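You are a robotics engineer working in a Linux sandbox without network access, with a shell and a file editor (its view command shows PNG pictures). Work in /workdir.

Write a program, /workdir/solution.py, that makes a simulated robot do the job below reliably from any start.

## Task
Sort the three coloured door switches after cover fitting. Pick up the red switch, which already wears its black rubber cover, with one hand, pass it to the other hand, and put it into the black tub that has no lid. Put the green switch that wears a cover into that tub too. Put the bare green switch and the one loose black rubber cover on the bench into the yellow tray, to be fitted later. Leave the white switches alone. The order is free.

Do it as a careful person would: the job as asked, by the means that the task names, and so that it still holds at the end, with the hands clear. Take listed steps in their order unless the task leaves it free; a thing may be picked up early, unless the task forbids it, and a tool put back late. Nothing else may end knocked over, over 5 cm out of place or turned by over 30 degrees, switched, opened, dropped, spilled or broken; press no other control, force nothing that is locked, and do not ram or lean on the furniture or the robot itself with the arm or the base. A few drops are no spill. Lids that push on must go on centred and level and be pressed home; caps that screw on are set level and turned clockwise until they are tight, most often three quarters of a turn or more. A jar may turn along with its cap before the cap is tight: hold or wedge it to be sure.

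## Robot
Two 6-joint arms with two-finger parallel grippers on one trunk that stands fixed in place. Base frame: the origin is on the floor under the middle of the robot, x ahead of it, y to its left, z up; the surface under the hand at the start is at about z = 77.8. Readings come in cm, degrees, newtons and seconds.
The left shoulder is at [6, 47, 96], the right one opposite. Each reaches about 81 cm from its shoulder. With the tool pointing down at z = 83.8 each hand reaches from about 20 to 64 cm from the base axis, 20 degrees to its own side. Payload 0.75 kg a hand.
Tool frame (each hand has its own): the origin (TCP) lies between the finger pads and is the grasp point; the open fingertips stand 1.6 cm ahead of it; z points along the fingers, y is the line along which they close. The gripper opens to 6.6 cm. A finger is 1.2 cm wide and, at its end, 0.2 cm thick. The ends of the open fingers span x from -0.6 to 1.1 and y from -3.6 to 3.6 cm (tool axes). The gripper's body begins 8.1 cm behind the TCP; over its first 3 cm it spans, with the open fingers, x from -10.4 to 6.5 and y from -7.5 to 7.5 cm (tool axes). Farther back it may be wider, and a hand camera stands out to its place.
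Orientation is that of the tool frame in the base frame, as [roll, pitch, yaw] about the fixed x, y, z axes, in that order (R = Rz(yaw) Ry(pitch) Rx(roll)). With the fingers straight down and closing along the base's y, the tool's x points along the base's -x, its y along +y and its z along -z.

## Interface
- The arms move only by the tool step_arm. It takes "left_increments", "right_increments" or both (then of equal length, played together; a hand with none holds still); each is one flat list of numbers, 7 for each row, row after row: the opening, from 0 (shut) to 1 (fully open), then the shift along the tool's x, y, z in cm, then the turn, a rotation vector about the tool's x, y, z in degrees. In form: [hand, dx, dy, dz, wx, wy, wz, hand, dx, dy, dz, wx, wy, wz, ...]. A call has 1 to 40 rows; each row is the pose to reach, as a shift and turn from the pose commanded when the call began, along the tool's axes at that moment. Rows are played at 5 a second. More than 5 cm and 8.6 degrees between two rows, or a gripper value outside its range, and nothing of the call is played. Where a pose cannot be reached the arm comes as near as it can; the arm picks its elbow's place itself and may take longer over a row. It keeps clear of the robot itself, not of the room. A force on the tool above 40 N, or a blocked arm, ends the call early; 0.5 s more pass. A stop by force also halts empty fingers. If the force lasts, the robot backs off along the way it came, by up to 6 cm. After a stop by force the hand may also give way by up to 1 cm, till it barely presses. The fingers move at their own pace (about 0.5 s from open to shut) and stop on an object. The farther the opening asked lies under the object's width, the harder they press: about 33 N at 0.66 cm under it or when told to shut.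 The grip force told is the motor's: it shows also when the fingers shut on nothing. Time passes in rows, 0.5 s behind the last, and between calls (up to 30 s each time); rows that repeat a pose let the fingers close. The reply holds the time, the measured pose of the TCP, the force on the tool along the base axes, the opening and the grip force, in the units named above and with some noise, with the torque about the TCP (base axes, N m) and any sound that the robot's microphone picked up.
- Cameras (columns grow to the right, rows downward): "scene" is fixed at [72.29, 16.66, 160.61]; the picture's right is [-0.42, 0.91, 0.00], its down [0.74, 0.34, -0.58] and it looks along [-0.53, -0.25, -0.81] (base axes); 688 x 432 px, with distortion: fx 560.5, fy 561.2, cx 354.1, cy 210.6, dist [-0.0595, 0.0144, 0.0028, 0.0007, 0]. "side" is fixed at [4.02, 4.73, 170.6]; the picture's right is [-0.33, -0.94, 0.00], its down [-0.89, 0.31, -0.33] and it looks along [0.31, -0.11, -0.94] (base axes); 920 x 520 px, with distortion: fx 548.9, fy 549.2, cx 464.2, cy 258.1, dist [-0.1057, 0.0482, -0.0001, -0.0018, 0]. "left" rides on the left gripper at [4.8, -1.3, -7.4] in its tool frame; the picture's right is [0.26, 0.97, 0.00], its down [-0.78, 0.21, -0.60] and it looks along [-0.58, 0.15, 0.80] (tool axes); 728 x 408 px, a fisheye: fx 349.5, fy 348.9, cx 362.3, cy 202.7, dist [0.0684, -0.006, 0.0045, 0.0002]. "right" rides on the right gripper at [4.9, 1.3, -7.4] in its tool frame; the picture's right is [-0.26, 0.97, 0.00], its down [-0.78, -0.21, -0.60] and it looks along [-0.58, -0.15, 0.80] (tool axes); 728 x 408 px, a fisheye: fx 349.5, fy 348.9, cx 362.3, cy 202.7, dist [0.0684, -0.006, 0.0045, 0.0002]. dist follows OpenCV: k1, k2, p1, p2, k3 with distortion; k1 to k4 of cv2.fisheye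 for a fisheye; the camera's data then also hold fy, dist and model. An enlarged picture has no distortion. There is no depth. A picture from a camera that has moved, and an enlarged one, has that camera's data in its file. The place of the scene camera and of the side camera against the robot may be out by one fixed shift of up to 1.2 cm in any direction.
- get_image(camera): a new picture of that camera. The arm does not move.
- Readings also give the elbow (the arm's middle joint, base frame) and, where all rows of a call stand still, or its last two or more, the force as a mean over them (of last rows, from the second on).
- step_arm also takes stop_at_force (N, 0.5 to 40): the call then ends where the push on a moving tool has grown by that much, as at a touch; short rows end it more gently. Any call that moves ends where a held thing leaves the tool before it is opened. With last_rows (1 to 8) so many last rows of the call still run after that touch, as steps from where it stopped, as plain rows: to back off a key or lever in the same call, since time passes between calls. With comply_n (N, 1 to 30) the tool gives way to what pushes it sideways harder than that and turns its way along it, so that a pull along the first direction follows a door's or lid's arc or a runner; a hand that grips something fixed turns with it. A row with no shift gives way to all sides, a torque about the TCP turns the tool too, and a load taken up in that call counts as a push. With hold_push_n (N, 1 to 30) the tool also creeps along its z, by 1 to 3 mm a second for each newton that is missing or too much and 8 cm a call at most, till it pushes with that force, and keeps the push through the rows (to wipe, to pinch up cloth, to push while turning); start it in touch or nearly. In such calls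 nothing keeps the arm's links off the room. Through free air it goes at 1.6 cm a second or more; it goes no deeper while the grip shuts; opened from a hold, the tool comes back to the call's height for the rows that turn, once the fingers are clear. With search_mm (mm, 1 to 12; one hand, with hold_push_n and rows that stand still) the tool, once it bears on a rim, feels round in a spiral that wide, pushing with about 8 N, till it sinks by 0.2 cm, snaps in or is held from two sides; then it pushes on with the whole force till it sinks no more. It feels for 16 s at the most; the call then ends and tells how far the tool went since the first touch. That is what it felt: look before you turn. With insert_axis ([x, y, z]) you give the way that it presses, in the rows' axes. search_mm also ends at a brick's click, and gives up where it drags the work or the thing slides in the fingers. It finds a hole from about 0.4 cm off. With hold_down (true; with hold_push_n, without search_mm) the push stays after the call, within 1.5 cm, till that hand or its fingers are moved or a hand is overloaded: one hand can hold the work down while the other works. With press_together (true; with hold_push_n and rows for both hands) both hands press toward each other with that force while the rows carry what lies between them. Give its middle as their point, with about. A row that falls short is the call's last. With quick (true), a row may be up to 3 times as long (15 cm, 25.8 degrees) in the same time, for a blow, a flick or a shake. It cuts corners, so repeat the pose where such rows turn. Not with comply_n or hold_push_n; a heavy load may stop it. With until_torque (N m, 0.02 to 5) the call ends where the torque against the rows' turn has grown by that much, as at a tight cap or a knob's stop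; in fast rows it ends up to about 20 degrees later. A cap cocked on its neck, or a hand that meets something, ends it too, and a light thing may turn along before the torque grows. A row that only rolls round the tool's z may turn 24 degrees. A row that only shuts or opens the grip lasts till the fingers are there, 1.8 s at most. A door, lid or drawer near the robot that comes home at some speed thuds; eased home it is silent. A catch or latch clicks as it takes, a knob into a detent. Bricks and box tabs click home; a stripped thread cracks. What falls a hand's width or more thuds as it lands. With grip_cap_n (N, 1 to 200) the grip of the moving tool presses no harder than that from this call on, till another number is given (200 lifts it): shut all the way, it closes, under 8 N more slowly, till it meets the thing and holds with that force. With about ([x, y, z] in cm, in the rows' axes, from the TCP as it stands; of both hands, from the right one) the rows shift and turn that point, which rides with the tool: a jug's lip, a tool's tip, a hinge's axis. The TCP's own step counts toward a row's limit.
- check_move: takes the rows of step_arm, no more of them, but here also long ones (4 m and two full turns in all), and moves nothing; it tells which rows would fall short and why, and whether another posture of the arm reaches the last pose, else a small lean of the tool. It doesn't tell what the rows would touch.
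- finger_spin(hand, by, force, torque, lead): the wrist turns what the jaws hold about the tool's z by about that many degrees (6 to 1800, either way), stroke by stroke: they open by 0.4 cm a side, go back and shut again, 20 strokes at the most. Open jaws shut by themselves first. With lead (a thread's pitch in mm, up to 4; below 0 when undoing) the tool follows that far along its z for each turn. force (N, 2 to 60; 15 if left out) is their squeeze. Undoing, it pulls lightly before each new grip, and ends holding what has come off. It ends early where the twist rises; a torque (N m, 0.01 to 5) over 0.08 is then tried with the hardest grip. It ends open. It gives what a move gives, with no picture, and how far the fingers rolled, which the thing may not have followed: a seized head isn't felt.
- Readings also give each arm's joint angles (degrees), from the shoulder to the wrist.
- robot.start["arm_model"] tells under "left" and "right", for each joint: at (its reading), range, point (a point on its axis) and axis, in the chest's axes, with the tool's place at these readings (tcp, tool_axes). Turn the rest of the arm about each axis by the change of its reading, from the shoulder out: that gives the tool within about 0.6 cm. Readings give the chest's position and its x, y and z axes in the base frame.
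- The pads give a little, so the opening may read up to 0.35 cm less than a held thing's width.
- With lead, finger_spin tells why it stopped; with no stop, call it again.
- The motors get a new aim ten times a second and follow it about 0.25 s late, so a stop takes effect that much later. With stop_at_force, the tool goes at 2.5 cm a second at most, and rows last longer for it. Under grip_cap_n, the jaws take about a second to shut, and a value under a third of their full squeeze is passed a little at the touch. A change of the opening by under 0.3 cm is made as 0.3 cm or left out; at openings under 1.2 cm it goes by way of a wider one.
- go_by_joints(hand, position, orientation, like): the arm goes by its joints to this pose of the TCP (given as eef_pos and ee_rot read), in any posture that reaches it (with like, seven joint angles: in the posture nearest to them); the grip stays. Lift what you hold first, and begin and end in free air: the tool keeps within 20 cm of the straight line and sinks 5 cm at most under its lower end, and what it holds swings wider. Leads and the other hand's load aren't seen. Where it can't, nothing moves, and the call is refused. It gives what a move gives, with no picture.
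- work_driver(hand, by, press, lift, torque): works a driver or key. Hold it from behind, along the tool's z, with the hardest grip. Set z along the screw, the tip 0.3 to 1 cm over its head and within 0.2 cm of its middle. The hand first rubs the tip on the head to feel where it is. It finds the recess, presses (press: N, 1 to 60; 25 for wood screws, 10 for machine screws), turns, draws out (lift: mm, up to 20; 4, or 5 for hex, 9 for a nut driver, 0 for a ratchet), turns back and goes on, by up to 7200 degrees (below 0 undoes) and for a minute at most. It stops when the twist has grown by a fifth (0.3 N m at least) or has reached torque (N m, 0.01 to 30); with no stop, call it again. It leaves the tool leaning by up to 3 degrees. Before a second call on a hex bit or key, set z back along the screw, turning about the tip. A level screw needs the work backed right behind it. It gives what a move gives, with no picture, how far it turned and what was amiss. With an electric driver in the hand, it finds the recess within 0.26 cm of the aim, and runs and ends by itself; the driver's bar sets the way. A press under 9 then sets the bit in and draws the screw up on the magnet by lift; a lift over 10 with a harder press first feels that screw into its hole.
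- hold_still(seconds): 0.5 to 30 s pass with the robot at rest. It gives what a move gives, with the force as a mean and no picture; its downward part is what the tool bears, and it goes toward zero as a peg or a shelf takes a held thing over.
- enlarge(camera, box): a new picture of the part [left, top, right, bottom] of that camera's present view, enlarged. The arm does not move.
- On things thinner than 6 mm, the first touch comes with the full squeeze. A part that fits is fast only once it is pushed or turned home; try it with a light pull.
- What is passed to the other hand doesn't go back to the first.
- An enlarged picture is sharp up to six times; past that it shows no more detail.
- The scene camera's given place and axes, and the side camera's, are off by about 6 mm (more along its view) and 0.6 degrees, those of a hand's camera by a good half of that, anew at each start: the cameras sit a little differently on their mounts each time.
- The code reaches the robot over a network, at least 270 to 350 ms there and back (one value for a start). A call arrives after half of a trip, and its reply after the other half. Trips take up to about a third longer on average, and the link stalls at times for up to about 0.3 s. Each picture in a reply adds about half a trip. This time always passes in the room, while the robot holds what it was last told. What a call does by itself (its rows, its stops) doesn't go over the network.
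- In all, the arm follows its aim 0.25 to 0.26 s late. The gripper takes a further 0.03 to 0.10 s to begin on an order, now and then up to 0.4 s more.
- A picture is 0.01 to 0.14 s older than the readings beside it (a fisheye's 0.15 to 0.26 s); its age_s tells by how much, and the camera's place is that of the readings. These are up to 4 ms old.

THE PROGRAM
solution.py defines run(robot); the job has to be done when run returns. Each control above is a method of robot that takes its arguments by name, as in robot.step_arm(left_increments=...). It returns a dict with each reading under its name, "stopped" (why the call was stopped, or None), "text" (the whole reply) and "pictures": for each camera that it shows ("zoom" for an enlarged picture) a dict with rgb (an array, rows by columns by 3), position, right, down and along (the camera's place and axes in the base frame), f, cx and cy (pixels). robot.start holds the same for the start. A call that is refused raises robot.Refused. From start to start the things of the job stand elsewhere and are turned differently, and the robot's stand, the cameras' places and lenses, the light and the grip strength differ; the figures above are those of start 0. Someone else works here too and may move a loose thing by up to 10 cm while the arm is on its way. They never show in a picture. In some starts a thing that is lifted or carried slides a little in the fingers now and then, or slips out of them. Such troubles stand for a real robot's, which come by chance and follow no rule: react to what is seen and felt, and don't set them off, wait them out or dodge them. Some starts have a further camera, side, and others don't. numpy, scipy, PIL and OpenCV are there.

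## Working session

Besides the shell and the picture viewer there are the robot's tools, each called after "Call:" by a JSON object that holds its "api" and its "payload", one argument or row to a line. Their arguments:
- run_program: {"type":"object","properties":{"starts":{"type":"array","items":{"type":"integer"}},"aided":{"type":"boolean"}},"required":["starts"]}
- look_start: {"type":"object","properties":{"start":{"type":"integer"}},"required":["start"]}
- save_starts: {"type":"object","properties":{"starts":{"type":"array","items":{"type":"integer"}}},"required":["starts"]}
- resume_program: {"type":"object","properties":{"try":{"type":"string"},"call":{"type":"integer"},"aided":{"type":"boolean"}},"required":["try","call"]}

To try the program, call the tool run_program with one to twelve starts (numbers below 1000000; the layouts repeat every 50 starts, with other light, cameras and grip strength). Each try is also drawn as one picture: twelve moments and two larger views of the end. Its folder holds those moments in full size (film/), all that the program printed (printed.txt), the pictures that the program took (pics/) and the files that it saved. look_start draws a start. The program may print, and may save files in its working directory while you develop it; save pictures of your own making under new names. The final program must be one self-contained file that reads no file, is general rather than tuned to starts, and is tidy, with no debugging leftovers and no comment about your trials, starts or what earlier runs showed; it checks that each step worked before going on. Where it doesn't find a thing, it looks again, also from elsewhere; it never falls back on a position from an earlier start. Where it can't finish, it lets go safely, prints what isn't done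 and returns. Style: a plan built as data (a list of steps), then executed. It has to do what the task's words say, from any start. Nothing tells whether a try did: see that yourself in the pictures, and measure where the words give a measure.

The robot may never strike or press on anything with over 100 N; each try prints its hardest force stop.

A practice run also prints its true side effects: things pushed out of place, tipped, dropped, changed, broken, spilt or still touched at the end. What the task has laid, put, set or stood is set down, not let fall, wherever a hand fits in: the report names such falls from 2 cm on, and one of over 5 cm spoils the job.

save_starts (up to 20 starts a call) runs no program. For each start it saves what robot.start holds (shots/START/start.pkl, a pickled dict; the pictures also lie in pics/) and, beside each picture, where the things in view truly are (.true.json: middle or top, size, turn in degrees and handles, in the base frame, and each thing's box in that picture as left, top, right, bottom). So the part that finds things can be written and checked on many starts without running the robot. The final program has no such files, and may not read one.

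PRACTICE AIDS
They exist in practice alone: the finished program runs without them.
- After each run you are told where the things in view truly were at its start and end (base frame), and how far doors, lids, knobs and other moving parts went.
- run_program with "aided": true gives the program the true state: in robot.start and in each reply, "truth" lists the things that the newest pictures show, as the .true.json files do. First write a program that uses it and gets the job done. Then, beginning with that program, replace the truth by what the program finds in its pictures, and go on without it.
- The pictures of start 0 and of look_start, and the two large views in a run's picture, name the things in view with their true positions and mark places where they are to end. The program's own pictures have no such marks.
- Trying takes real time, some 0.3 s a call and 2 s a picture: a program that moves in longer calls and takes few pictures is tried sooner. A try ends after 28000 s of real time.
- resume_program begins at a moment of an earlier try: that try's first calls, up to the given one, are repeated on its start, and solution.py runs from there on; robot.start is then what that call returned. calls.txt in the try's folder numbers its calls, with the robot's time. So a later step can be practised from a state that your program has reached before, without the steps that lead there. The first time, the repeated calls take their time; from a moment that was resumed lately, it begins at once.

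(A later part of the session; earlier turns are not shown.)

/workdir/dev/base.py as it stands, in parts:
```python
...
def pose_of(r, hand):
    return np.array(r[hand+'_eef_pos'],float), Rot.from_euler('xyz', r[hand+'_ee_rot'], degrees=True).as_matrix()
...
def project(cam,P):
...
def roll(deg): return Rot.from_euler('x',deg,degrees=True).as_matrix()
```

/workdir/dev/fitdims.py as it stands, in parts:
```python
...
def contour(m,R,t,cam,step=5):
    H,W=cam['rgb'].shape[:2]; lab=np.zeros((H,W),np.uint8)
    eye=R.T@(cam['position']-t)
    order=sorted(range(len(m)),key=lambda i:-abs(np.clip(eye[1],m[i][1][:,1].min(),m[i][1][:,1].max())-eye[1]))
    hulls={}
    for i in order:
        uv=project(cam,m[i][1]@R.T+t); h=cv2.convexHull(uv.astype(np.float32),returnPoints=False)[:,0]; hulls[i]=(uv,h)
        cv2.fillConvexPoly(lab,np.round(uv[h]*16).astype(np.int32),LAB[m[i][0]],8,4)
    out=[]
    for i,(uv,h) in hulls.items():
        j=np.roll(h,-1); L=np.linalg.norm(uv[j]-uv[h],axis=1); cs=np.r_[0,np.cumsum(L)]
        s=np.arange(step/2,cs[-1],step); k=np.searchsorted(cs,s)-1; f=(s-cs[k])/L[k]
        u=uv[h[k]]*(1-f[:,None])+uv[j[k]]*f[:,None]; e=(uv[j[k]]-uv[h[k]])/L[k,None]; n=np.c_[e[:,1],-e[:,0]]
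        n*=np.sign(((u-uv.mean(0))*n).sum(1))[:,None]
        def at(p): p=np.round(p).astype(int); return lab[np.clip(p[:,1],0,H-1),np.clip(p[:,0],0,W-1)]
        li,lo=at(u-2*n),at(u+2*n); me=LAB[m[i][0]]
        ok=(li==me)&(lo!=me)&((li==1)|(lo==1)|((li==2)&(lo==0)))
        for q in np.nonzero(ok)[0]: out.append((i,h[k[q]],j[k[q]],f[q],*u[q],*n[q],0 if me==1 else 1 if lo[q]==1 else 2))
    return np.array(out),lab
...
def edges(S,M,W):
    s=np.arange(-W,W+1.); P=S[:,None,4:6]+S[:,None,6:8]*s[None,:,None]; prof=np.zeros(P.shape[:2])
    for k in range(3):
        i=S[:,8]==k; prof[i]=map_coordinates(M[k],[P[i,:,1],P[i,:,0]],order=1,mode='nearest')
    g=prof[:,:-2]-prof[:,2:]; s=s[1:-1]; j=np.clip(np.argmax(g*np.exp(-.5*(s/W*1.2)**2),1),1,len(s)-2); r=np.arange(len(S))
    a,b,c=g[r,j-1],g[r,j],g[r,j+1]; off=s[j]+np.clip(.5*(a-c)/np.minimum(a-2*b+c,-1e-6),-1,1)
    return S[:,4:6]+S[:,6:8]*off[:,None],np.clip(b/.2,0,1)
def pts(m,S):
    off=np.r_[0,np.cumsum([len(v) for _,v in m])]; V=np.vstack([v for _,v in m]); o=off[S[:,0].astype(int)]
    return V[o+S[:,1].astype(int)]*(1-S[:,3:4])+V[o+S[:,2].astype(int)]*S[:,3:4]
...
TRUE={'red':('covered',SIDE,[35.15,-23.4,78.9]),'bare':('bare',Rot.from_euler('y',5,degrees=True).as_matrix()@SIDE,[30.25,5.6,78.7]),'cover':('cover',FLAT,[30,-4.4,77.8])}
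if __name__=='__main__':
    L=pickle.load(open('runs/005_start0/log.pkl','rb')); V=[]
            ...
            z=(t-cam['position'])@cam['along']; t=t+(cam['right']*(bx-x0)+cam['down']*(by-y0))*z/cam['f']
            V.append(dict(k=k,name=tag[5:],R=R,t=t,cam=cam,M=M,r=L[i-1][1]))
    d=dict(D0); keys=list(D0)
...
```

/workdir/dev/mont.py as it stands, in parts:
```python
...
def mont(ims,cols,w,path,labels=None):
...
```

View /workdir/view/a.png

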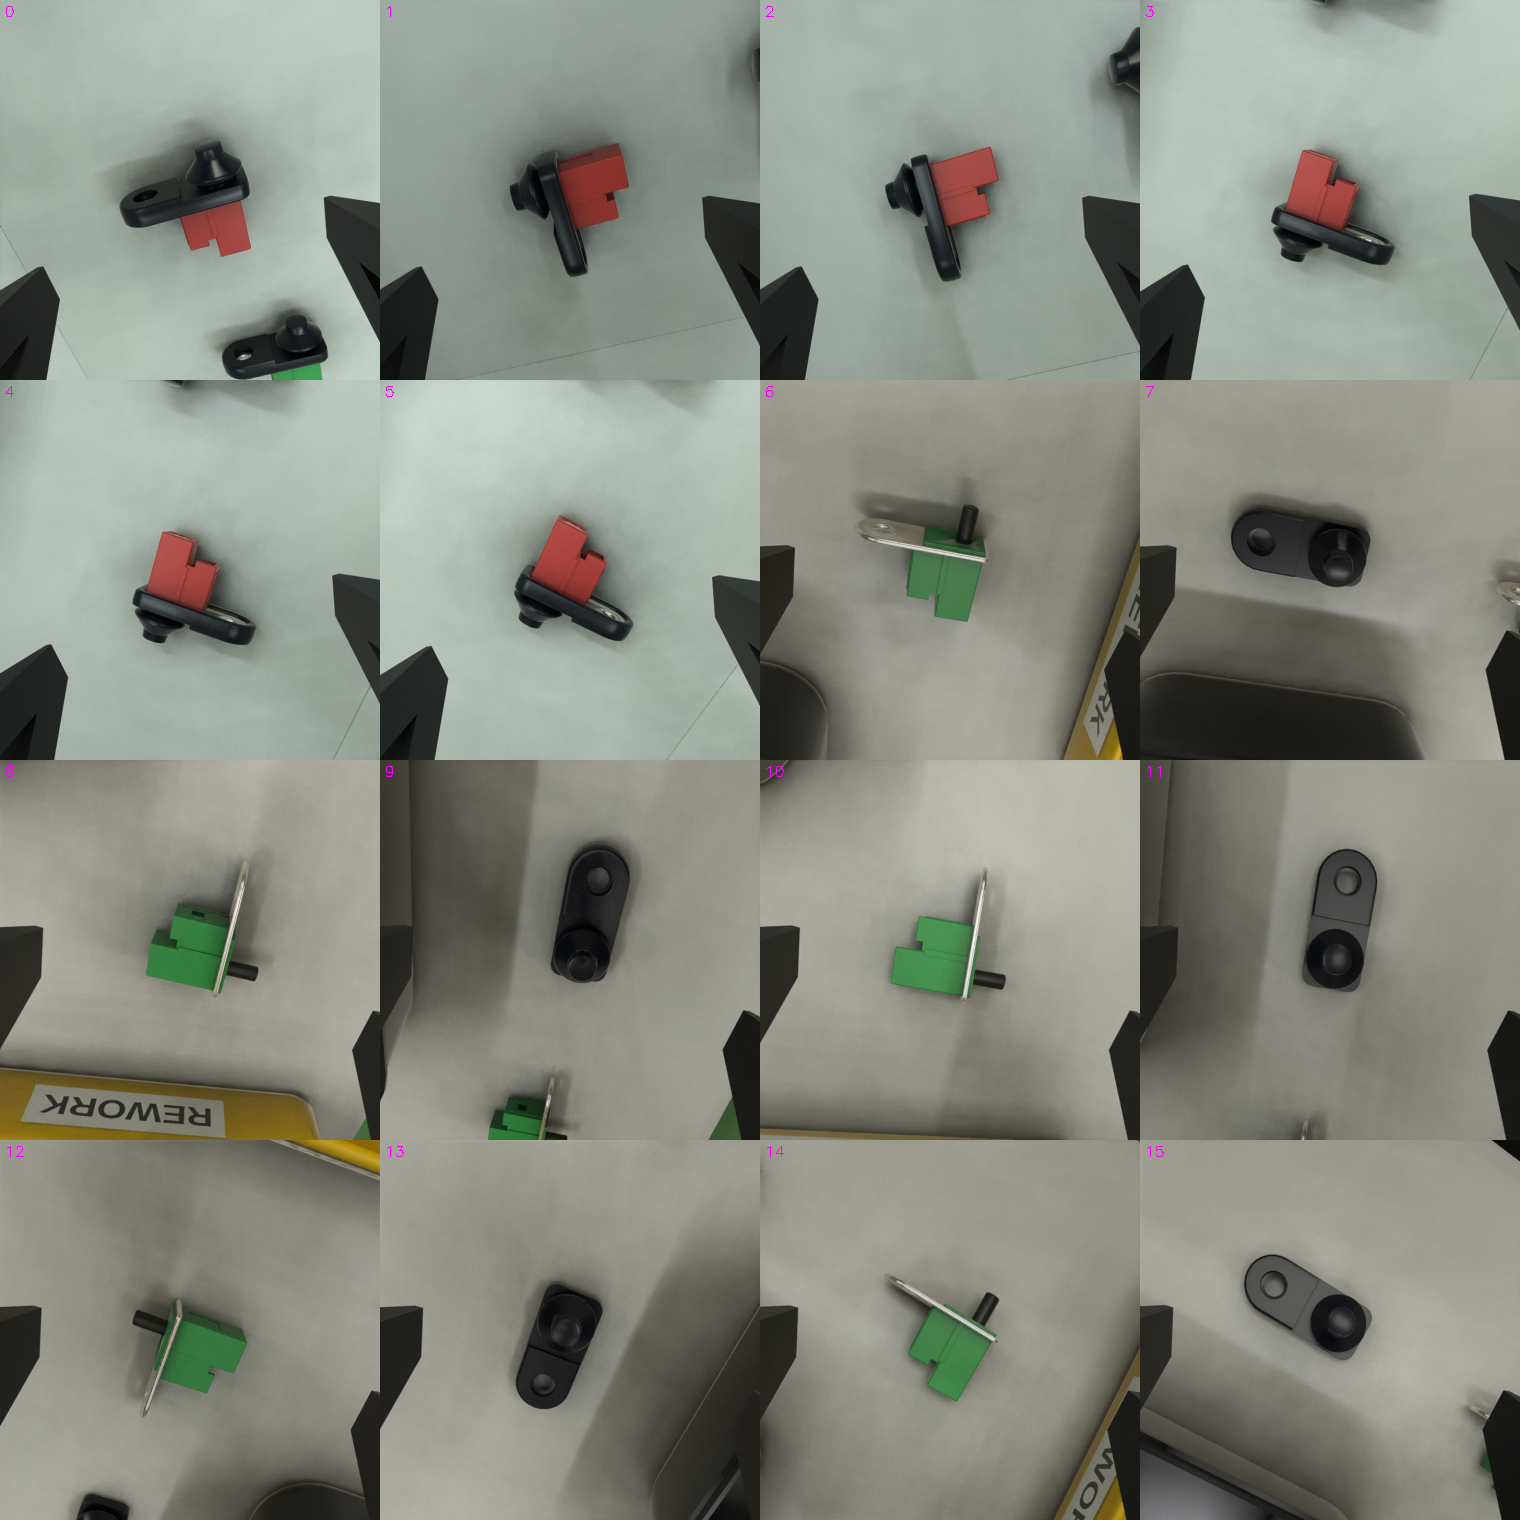

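```bash
cd /workdir; sed -i "s/r=L\[i-1\]\[1\]/r=L[i-2][1]/" dev/fitdims.py; python3 dev/fitdims.py | tail -17
```

```text
{'la0': 0.834, 'la1': 2.094, 'lb': -2.382, 'lc': 0.677, 'sa0': -0.3, 'sa1': 0.515, 'sb': -1.774, 'sc': 0.588, 'mb': -1.485, 'mc': 0.666, 'cw': 1.112, 'cr': 0.424, 'ct': 0.669, 'tt': 0.708, 'ta': -0.034, 'bev': 0.006, 'ba': 1.394, 'r0': 0.694, 'r1': 1.099, 'b1': 0.981, 'r2': 0.544, 'b2': 1.53, 'r3': 0.415, 'b3': 2.378, 'p0': 0.131, 'p1': 0.296, 'pw': 0.778, 'oa0': 0.028, 'oa1': 2.121, 'ob': 0.411, 'oc': 0.711, 'pr': 0.269, 'pb': 1.566}
red rot err base [ 1.69 -0.75 -1.48] tool [-1.69 -0.76  1.48] tcp err [-1.08  0.08  0.78] tool [ 1.08  0.08 -0.78] [ 40.5  10.2 113.3   0.3  56.1  40.1]
red rot err base [ 1.84  0.16 -1.89] tool [0.19 1.84 1.88] tcp err [-0.14  0.81  0.89] tool [ 0.81 -0.14 -0.9 ] [ 41.   15.3 106.3  -0.1  58.9 131.3]
red rot err base [ 1.46  1.15 -1.68] tool [0.5  1.47 1.97] tcp err [0.18 0.38 1.02] tool [ 0.71  0.18 -0.83] [ 27.7   7.1 120.6  25.7  45.5 100.8]
red rot err base [ 1.09  0.99 -1.66] tool [ 0.86 -0.06  2.04] tcp err [0.53 0.22 1.08] tool [ 0.88  0.03 -0.86] [ 34.6   2.6 126.    8.1  33.3 175. ]
red rot err base [ 1.18  0.98 -1.66] tool [ 0.92 -0.02  2.06] tcp err [0.57 0.22 1.06] tool [ 0.9   0.02 -0.82] [ 34.2   2.5 126.    8.8  33.4 175.3]
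red rot err base [ 1.31  0.68 -1.79] tool [1.14 0.37 1.98] tcp err [0.47 0.51 0.91] tool [ 0.82 -0.06 -0.8 ] [ 38.1   8.8 114.9   0.6  47.7 175.4]
bare rot err base [ 3.08  0.32 -3.25] tool [-3.05  0.33  3.28] tcp err [ 0.54  0.92 -0.51] tool [-0.54  0.92  0.51] [61.3 28.8 83.9 -0.5 67.  61.4]
cover rot err base [ 2.12 -1.53 -3.19] tool [-2.11 -1.54  3.19] tcp err [ 0.37  1.16 -0.7 ] tool [-0.37  1.16  0.7 ] [66.9 47.9 48.  -0.1 84.1 67. ]
bare rot err base [ 0.56  2.21 -2.9 ] tool [-2.2  -0.58  2.9 ] tcp err [ 0.46  1.35 -0.4 ] tool [-1.34 -0.47  0.4 ] [ 60.4  34.   75.2   0.   70.9 150.8]
cover rot err base [ 1.88  1.15 -2.71] tool [-1.16 -1.85  2.72] tcp err [ 0.44  1.26 -0.45] tool [-1.26 -0.43  0.45] [ 65.9  58.6  27.2  -0.3  93.8 155.7]
bare rot err base [ 2.05 -1.43 -3.75] tool [-0.3  -2.04  4.  ] tcp err [-0.28  0.55 -0.89] tool [-0.88  0.28  0.57] [ 51.3  17.8 106.6  25.4  38.3 123.6]
cover rot err base [-0.14 -0.94 -2.93] tool [-0.4   0.15  3.05] tcp err [-0.04  1.15 -1.16] tool [-1.54  0.05  0.56] [ 59.3  29.3  85.3  18.   44.8 138.4]
bare rot err base [ 2.65  1.34 -3.02] tool [0.87 2.84 3.02] tcp err [ 0.53  0.66 -0.41] tool [0.56 0.63 0.41] [ 58.2  27.1  87.1  -0.1  65.9 -22.2]
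cover rot err base [-1.56  2.21 -3.44] tool [ 2.45 -1.16  3.44] tcp err [ 0.89  1.52 -0.8 ] tool [1.33 1.14 0.81] [ 64.5  44.6  54.1  -0.3  81.4 -15.2]
bare rot err base [ 1.32 -1.13 -3.96] tool [-2.45 -1.51  3.23] tcp err [-0.13  0.68 -0.4 ] tool [-0.27  0.68  0.32] [47.6 37.8 72.2 23.6 80.8 61.7]
cover rot err base [-2.14 -2.17 -3.42] tool [ 1.05 -1.27  4.27] tcp err [-0.14  1.58 -0.57] tool [-0.61  1.54  0.33] [54.3 58.6 30.7 24.2 96.8 75.9]
```

View /workdir/view/a.png

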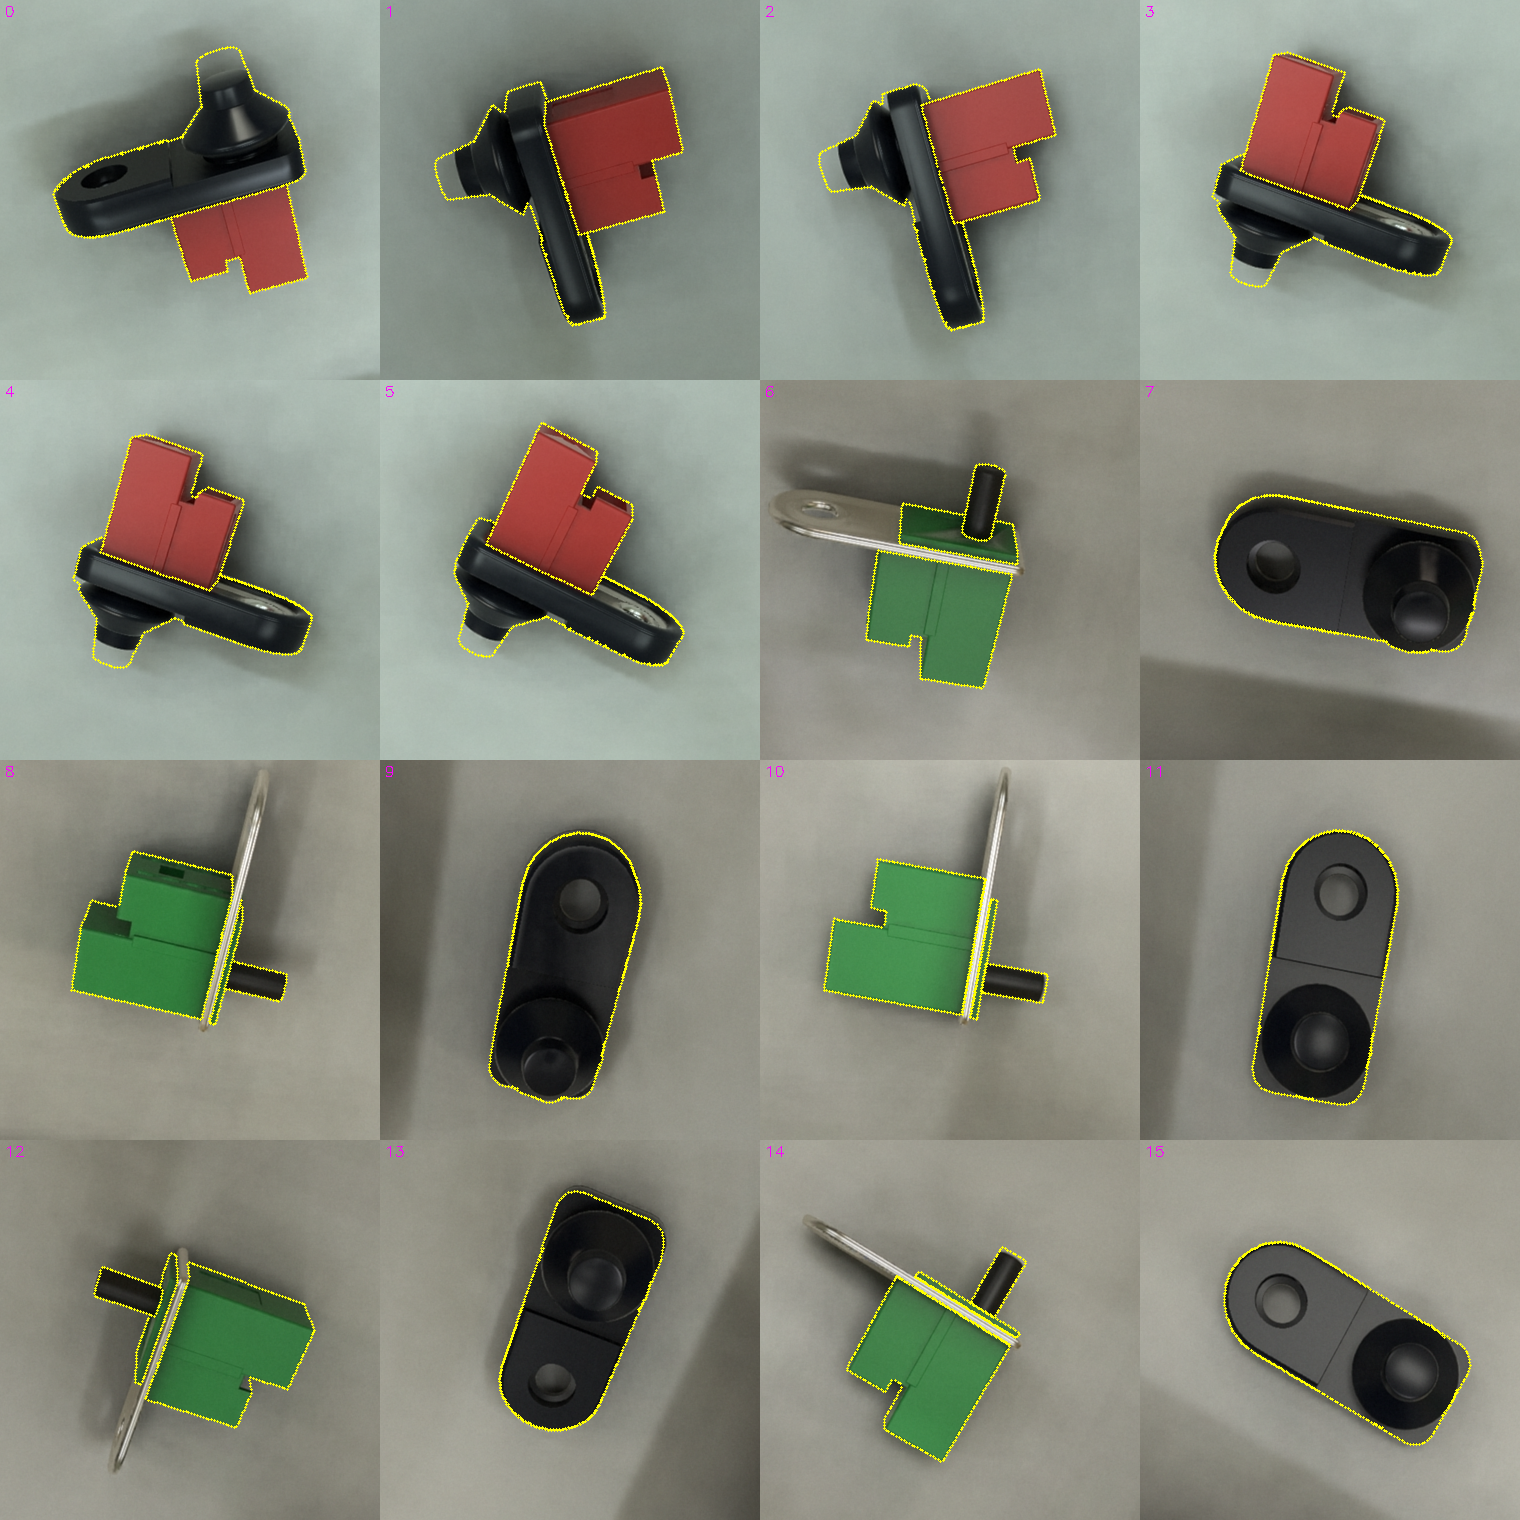

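```bash
cd /workdir; python3 - <<'E'
import sys; sys.path.insert(0,'dev')
from base import *; from mont import *
L=pickle.load(open('/workdir/runs/005_start0/log.pkl','rb'))
ims=[]
np.set_printoptions(precision=2,suppress=True)
for i,(t,r) in enumerate(L):
    if t.startswith('zoom_finger'):
        h=t[11:]; rd=L[i-2][1]; cam=L[i-1][1]['pictures'][h]; P,R=pose_of(rd,h); w=rd[h+'_gripper_width']
        im=(255*(cam['rgb']/255.)**0.55).astype(np.uint8)
        for s in (-1,1):
            for x in (-.6,.6):
                u=project(cam,P+R@[x,s*w/2,1.6]); cv2.circle(im,tuple(np.round(u).astype(int)),3,(255,0,0) if x>0 else (0,0,255),-1)
        ims.append(im)
mont([ims[i] for i in (0,5,2,7,4,9)],2,728,'view/a.png')
E
```

```text
(no output)
```

View /workdir/view/a.png

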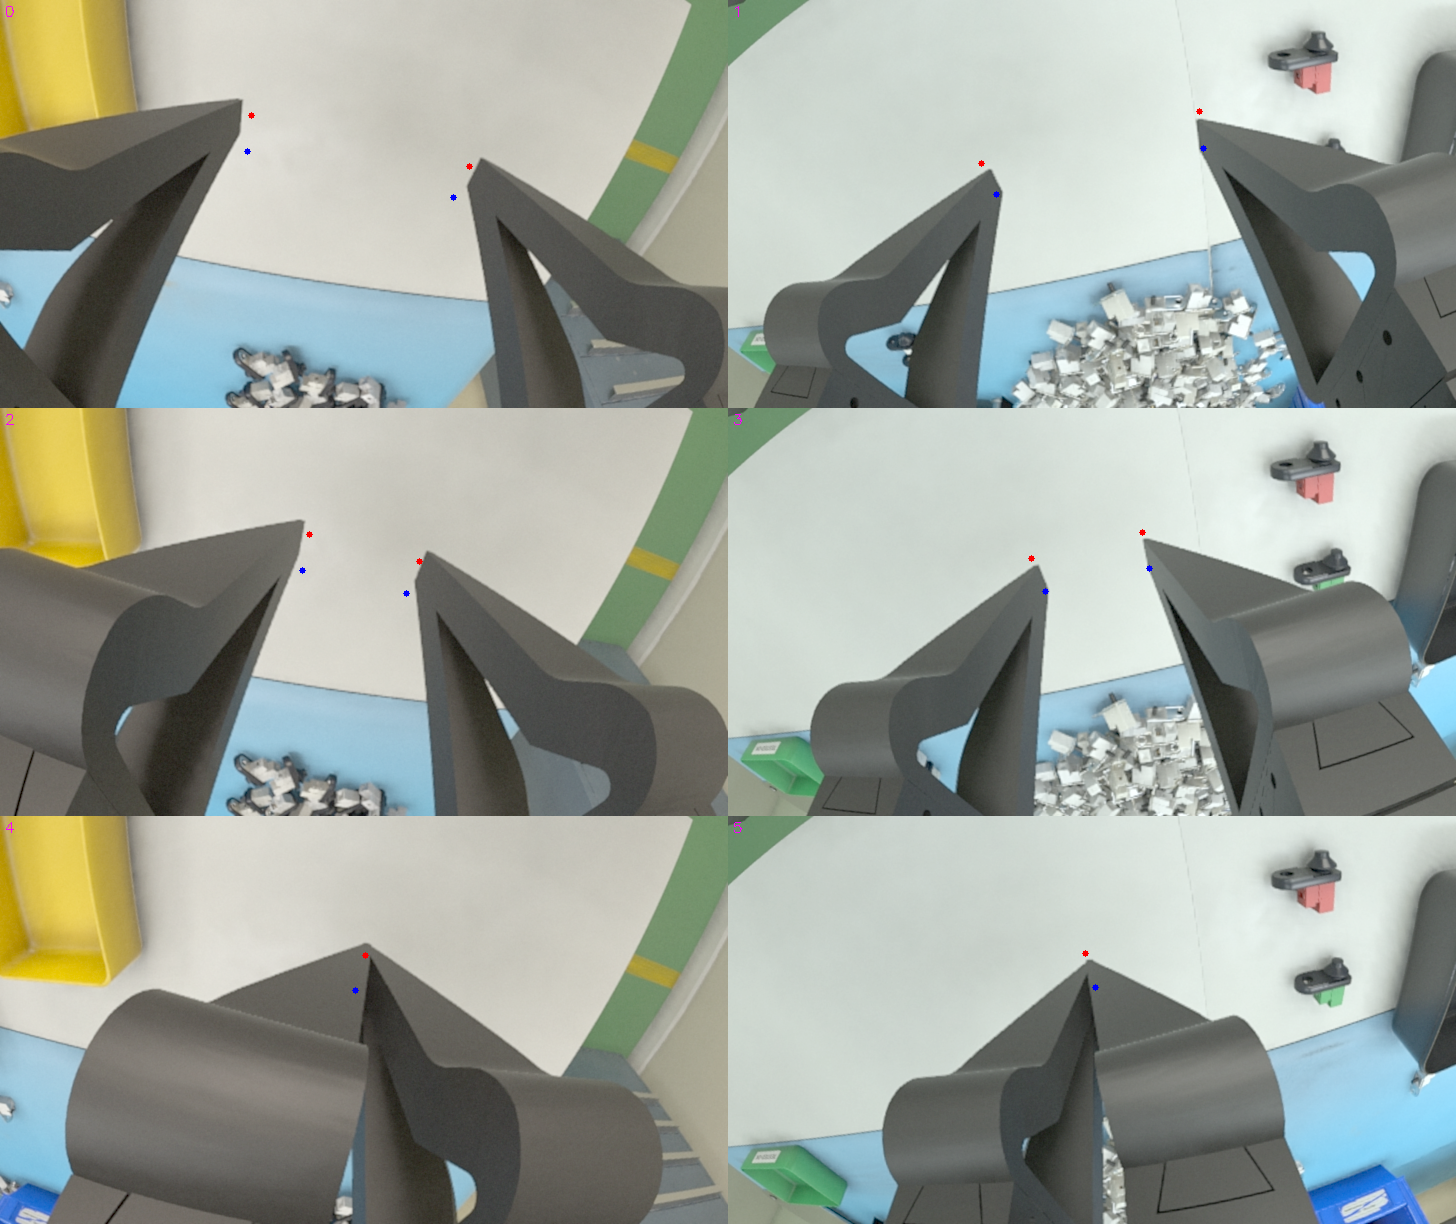

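```bash
cd /workdir; cat > dev/fitfinger.py <<'E'
import sys; sys.path.insert(0,'dev')
from base import *; from mont import mont
from fitdims import edges, pts
from scipy.optimize import least_squares
np.set_printoptions(precision=2,suppress=True,linewidth=200)
F0=dict(tx0=-.55,tx1=.6,tz=1.6,ty=.2,py=0.,fx=-1.4,nx=1.9,ny=1.7,nxo=1.9,bx=1.6,bz=-4.2,br=1.0,by0=0.,by1=2.6)
def finger(d,w):
    m=[]
    for s in (-1,1):
        t=np.radians(np.linspace(-110,110,14))
        wedge=np.array([[d['tx0'],d['py'],d['tz']],[d['tx1'],d['py'],d['tz']],[d['tx0'],d['ty'],d['tz']],[d['tx1'],d['ty'],d['tz']],
            [d['fx'],d['py'],-7],[d['nx'],d['py'],-3.3],[d['nxo'],d['ny'],-3.3],[0,d['ny']*1.5,-7],[1.5,0,-7]])
        bump=np.vstack([np.c_[d['bx']+d['br']*np.cos(t),np.full(len(t),y),d['bz']+d['br']*np.sin(t)] for y in (d['by0'],d['by1'])]+[[[1.0,d['by0'],-7],[1.0,d['by1'],-7]]])
        for v in (wedge,bump): m.append(('dark',(v+[0,w/2,0])*[1,s,1]))
    return m
def contour(m,R,t,cam,step=.12):
    H,W=cam['rgb'].shape[:2]; lab=np.zeros((H,W),np.uint8); raw=[]
    M=np.array([cam['right'],cam['down'],cam['along']])
    for i,(_,v) in enumerate(m):
        P=v@R.T+t; q=(P-cam['position'])@M.T; h=cv2.convexHull((q[:,:2]/np.maximum(q[:,2:],.05)).astype(np.float32),returnPoints=False)[:,0]
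        j=np.roll(h,-1); L=np.linalg.norm(P[j]-P[h],axis=1); cs=np.r_[0,np.cumsum(L)]
        s=np.arange(step/2,cs[-1],step); k=np.searchsorted(cs,s)-1; f=(s-cs[k])/L[k]
        X=P[h[k]]*(1-f[:,None])+P[j[k]]*f[:,None]; u=project(cam,X); e=project(cam,X+1e-3*(P[j[k]]-P[h[k]]))-u
        e/=np.linalg.norm(e,axis=1)[:,None]; n=np.c_[e[:,1],-e[:,0]]
        cv2.fillPoly(lab,[np.round(u*16).astype(np.int32)],1,8,4); raw.append((i,h[k],j[k],f,u,n,(X-t)@R))
    out=[]
    for i,a,b,f,u,n,X in raw:
        def at(p): p=np.round(p).astype(int); return lab[np.clip(p[:,1],0,H-1),np.clip(p[:,0],0,W-1)]
        ok=(at(u-2*n)==1)&(at(u+3*n)==0)&(u[:,0]>5)&(u[:,0]<W-5)&(u[:,1]>5)&(u[:,1]<H-5)&((X[:,2]>-4.6)|((X[:,0]<0)&(i%2==0)&(X[:,2]>-6)))
        out.append(np.c_[np.full(len(a),i),a,b,f,u,n,np.full(len(a),2)][ok])
    return np.vstack(out)
def tocam(cam,rd,h):
    P,R=pose_of(rd,h); c=dict(cam); c['position']=R.T@(cam['position']-P)
    for k in ('right','down','along'): c[k]=R.T@cam[k]
    return c
def vmap(rgb):
    v=cv2.GaussianBlur(rgb.max(2).astype(np.float32),(0,0),.8); v=-np.minimum(v/np.percentile(v,75),1)*1.2
    return [v,v,v]
if __name__=='__main__':
    L=pickle.load(open('runs/005_start0/log.pkl','rb')); G={'left':[],'right':[]}
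    for i,(t,r) in enumerate(L):
        if t.startswith('zoom_finger'):
            h=t[11:]; rd=L[i-2][1]; w=rd[h+'_gripper_width']
            if w>1:
                for cam in (L[i-1][1]['pictures'][h],r['pictures']['zoom']): G[h].append(dict(cam=tocam(cam,rd,h),w=w,M=vmap(cam['rgb'])))
    groups=[dict(V=V,R=np.eye(3),t=np.zeros(3)) for V in G.values()]
    groups[0]['t']=-groups[0]['V'][0]['cam']['along']*.9; groups[1]['t']=groups[1]['V'][0]['cam']['along']*.6
    d=dict(F0); keys=list(F0)
    def solve(sched,free):
      global d
      for W in sched:
        for g in groups:
            for v in g['V']:
                v['S']=contour(finger(d,v['w']),g['R'],g['t'],v['cam']); v['E'],v['wt']=edges(v['S'],v['M'],W)
        def res(x,gs,dfree):
            dd={k:d[k]+(x[i] if dfree else 0) for i,k in enumerate(keys)}; n0=len(keys) if dfree else 0
            o=[np.array([dd[k]-F0[k] for k in keys])*3]
            for i,g in enumerate(gs):
                p=x[n0+6*i:][:6]; R=Rot.from_rotvec(p[:3]).as_matrix()@g['R']; t=g['t']+p[3:]
                for v in g['V']:
                    r=((project(v['cam'],pts(finger(dd,v['w']),v['S'])@R.T+t)-v['E'])*v['S'][:,6:8]).sum(1)*v['wt']; c=W/5
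                    o.append(np.sign(r)*c*np.sqrt(np.log1p((r/c)**2)))
                c0=g['V'][0]['cam']['position']
                o.append(Rot.from_matrix(R).as_rotvec()*200); o.append((R@c0+t-c0)*2)
            return np.concatenate(o)
        def apply(g,p): g['R']=Rot.from_rotvec(p[:3]).as_matrix()@g['R']; g['t']=g['t']+p[3:]
        if free:
            s=least_squares(res,np.zeros(len(keys)+6*len(groups)),args=(groups,True),max_nfev=4); x=s.x
            d={k:d[k]+x[i] for i,k in enumerate(keys)}
            for i,g in enumerate(groups): apply(g,x[len(keys)+6*i:][:6])
        else:
            for g in groups: s=least_squares(res,np.zeros(6),args=([g],False),max_nfev=4); apply(g,s.x)
        print(W,round(np.median(np.abs(s.fun)),2),end='; ')
    solve([50,40,30,25,20,15,12,10,8,6,5],True)
    print({k:round(float(x),3) for k,x in d.items()})
    for s in range(16):
        st=pickle.load(open(f'shots/{s+1}/start.pkl','rb')); h='left' if s%2 else 'right'; cam=st['pictures'][h]
        groups.append(dict(V=[dict(cam=tocam(cam,st,h),w=6.6,M=vmap(cam['rgb']))],R=np.eye(3),t=np.zeros(3)))
    solve([50,40,30,25,20,15,12,10,8],False); solve([8,6,5,4],True)
    print({k:round(float(x),3) for k,x in d.items()})
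    ims=[]
    for g in groups:
        c=g['V'][0]['cam']; M=np.array([c['right'],c['down'],c['along']])
        print('rot',np.degrees(M@Rot.from_matrix(g['R']).as_rotvec()),'cam shift (cam axes)',M@(g['R'].T@(c['position']-g['t'])-c['position']))
        for v in g['V'][::4]:
            im=v['cam']['rgb'].copy()
            for u in contour(finger(d,v['w']),g['R'],g['t'],v['cam'],.06)[:,4:6]: cv2.circle(im,(int(round(u[0])),int(round(u[1]))),1,(255,0,0),-1)
            ims.append(im)
    mont(ims[:12],3,600,'view/a.png')
E
time python3 dev/fitfinger.py
```

```text
50 1.2; 40 1.38; 30 1.23; 25 0.96; 20 0.85; 15 0.81; 12 0.76; 10 0.72; 8 0.7; 6 0.61; 5 0.56; {'tx0': 0.329, 'tx1': 1.194, 'tz': 0.962, 'ty': 0.033, 'py': 0.63, 'fx': -1.899, 'nx': 2.678, 'ny': 1.875, 'nxo': 2.327, 'bx': -0.005, 'bz': -4.961, 'br': 2.712, 'by0': 0.389, 'by1': 2.179}
50 0.96; 40 0.97; 30 0.84; 25 0.69; 20 0.59; 15 0.51; 12 0.46; 10 0.41; 8 0.38; 8 0.45; 6 0.39; 5 0.32; 4 0.27; {'tx0': 0.018, 'tx1': 0.878, 'tz': 1.239, 'ty': 0.041, 'py': 0.679, 'fx': -2.561, 'nx': 2.301, 'ny': 1.936, 'nxo': 2.007, 'bx': -0.401, 'bz': -4.474, 'br': 2.637, 'by0': 0.373, 'by1': 2.131}
rot [-0.57  0.77  0.03] cam shift (cam axes) [0.18 0.16 0.25]
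rot [-1.01 -0.4   0.07] cam shift (cam axes) [-0.31 -0.03 -1.38]
rot [-0.14 -0.22  0.17] cam shift (cam axes) [-0.57 -0.31  0.21]
rot [-0.13 -0.02 -0.15] cam shift (cam axes) [ 0.53 -0.11 -0.27]
rot [ 0.1  -0.47 -0.04] cam shift (cam axes) [-0.37 -0.11  0.24]
rot [0.13 0.08 0.57] cam shift (cam axes) [ 0.1  -0.13 -0.84]
rot [-0.1  -0.73  0.09] cam shift (cam axes) [-0.21 -0.04 -0.05]
rot [0.39 0.24 0.25] cam shift (cam axes) [ 0.01  0.45 -0.62]
rot [-0.21 -0.54 -0.37] cam shift (cam axes) [-0.27  0.06 -0.62]
rot [0.38 0.09 0.33] cam shift (cam axes) [ 0.24 -0.17 -0.44]
rot [-0.21 -0.28 -0.15] cam shift (cam axes) [-0.27 -0.22 -0.64]
rot [0.49 0.29 0.14] cam shift (cam axes) [-0.05 -0.07 -0.65]
rot [ 0.46 -0.59 -0.24] cam shift (cam axes) [-0.39  0.41 -0.6 ]
rot [0.1  0.28 0.5 ] cam shift (cam axes) [ 0.23  0.22 -0.87]
rot [ 0.5  -0.25 -0.23] cam shift (cam axes) [ 0.09  0.26 -0.25]
rot [-0.09 -0.13  0.07] cam shift (cam axes) [ 0.06 -0.33 -0.53]
rot [-0.13 -0.79 -0.23] cam shift (cam axes) [ 0.2  -0.11 -0.69]
rot [ 0.75  0.45 -0.06] cam shift (cam axes) [0.21 0.15 0.04]
real	0m19.362s
user	0m25.843s
sys	0m0.342s
```

View /workdir/view/a.png

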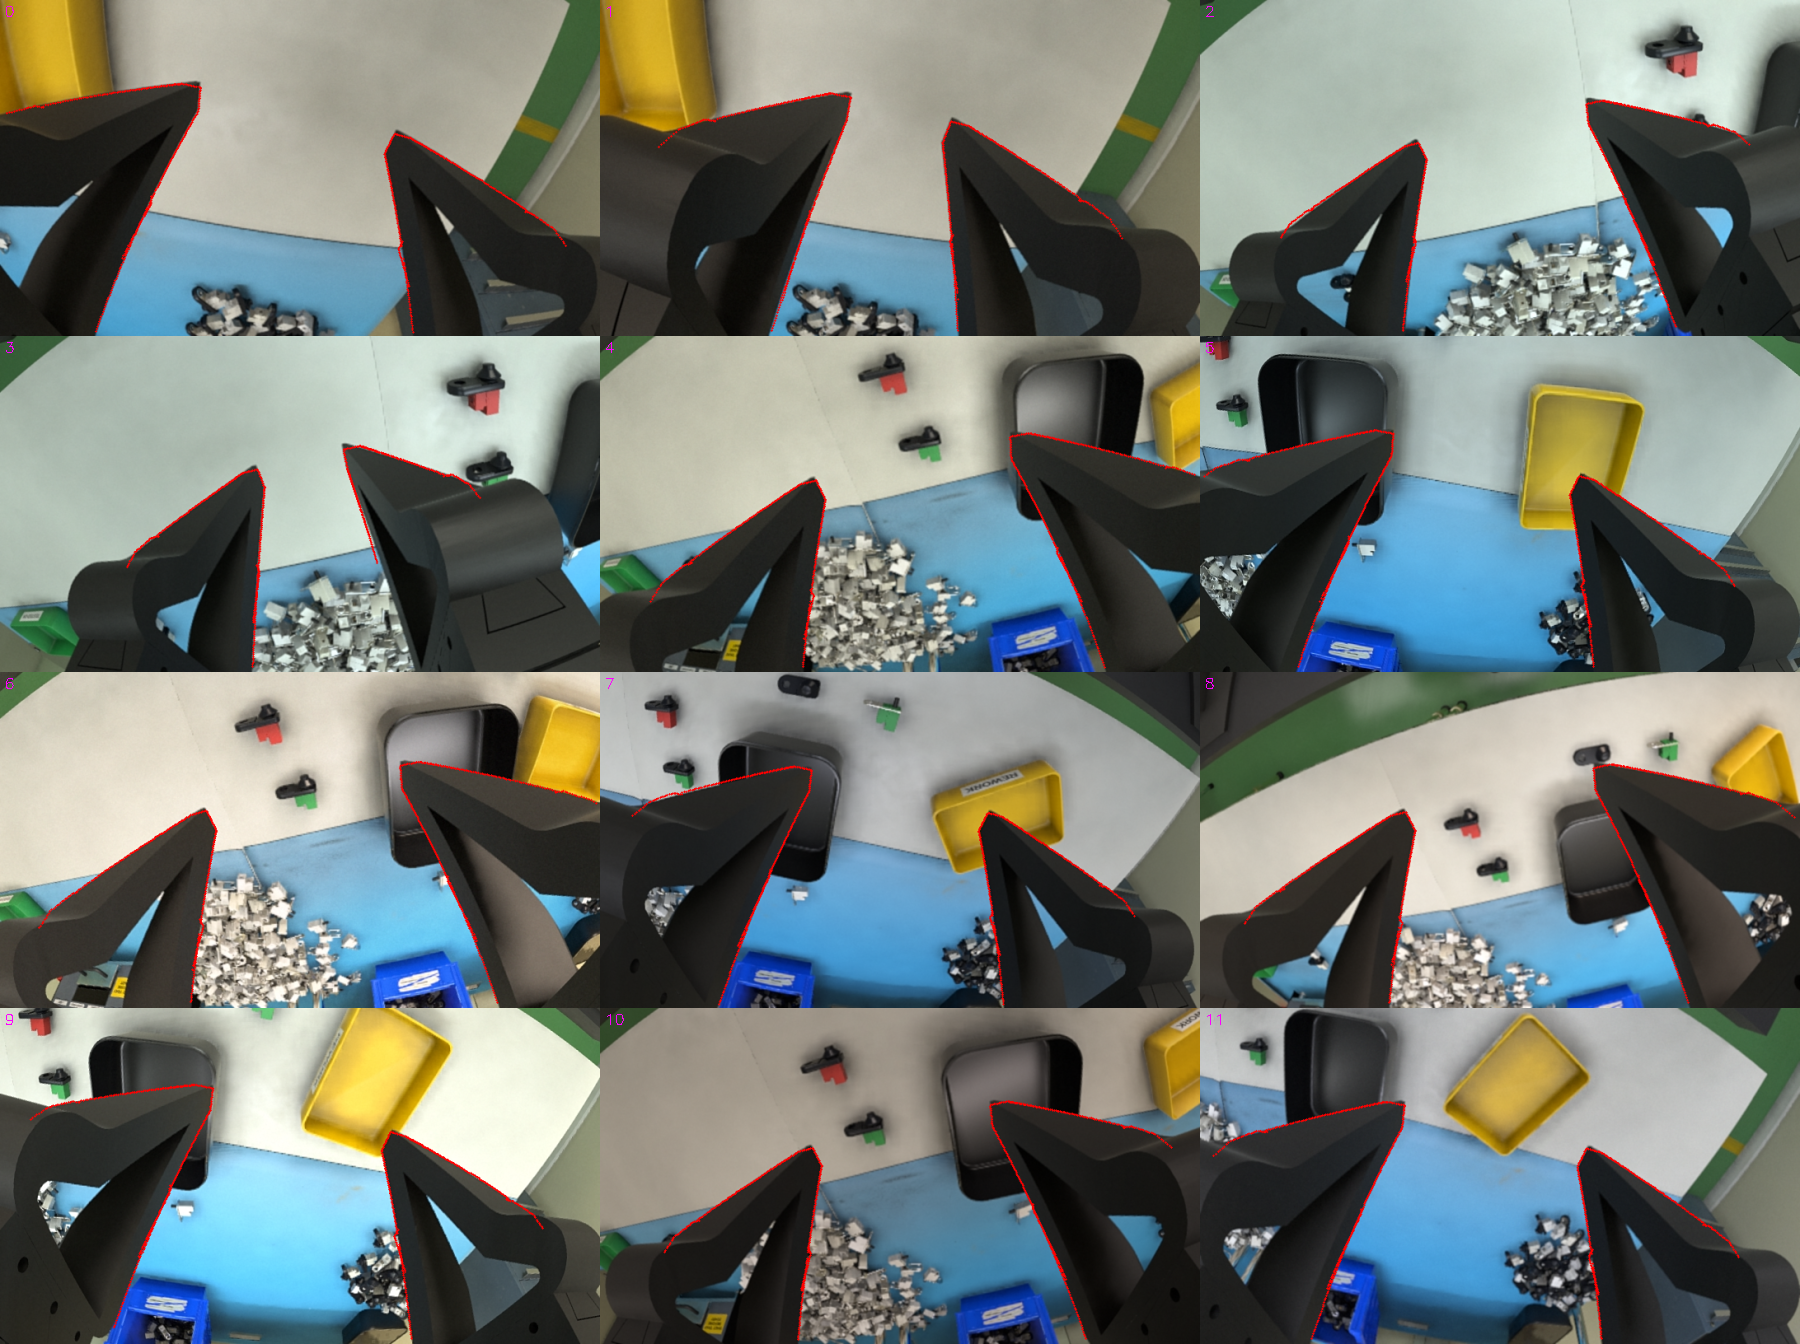

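```bash
cd /workdir; python3 - <<'E'
import sys; sys.path.insert(0,'dev')
from base import *; from mont import *
L=pickle.load(open('/workdir/runs/005_start0/log.pkl','rb'))
ims=[(255*(r['pictures']['zoom']['rgb']/255.)**0.5).astype(np.uint8) for t,r in L if t.startswith('zoom_finger')]
print(ims[0].shape)
ps=[list(r['pictures'].values())[0]['rgb'] for t,r in L if t.startswith('pic')]
g=lambda x:(255*(x/255.)**0.5).astype(np.uint8)
mont([ims[3],ims[4],ims[8],ims[9],cv2.resize(g(ps[-8])[0:200,150:480],None,fx=2.2,fy=2.2),cv2.resize(g(ps[-6])[0:200,150:480],None,fx=2.2,fy=2.2)],2,728,'view/a.png')
E
```

```text
(728, 728, 3)
```

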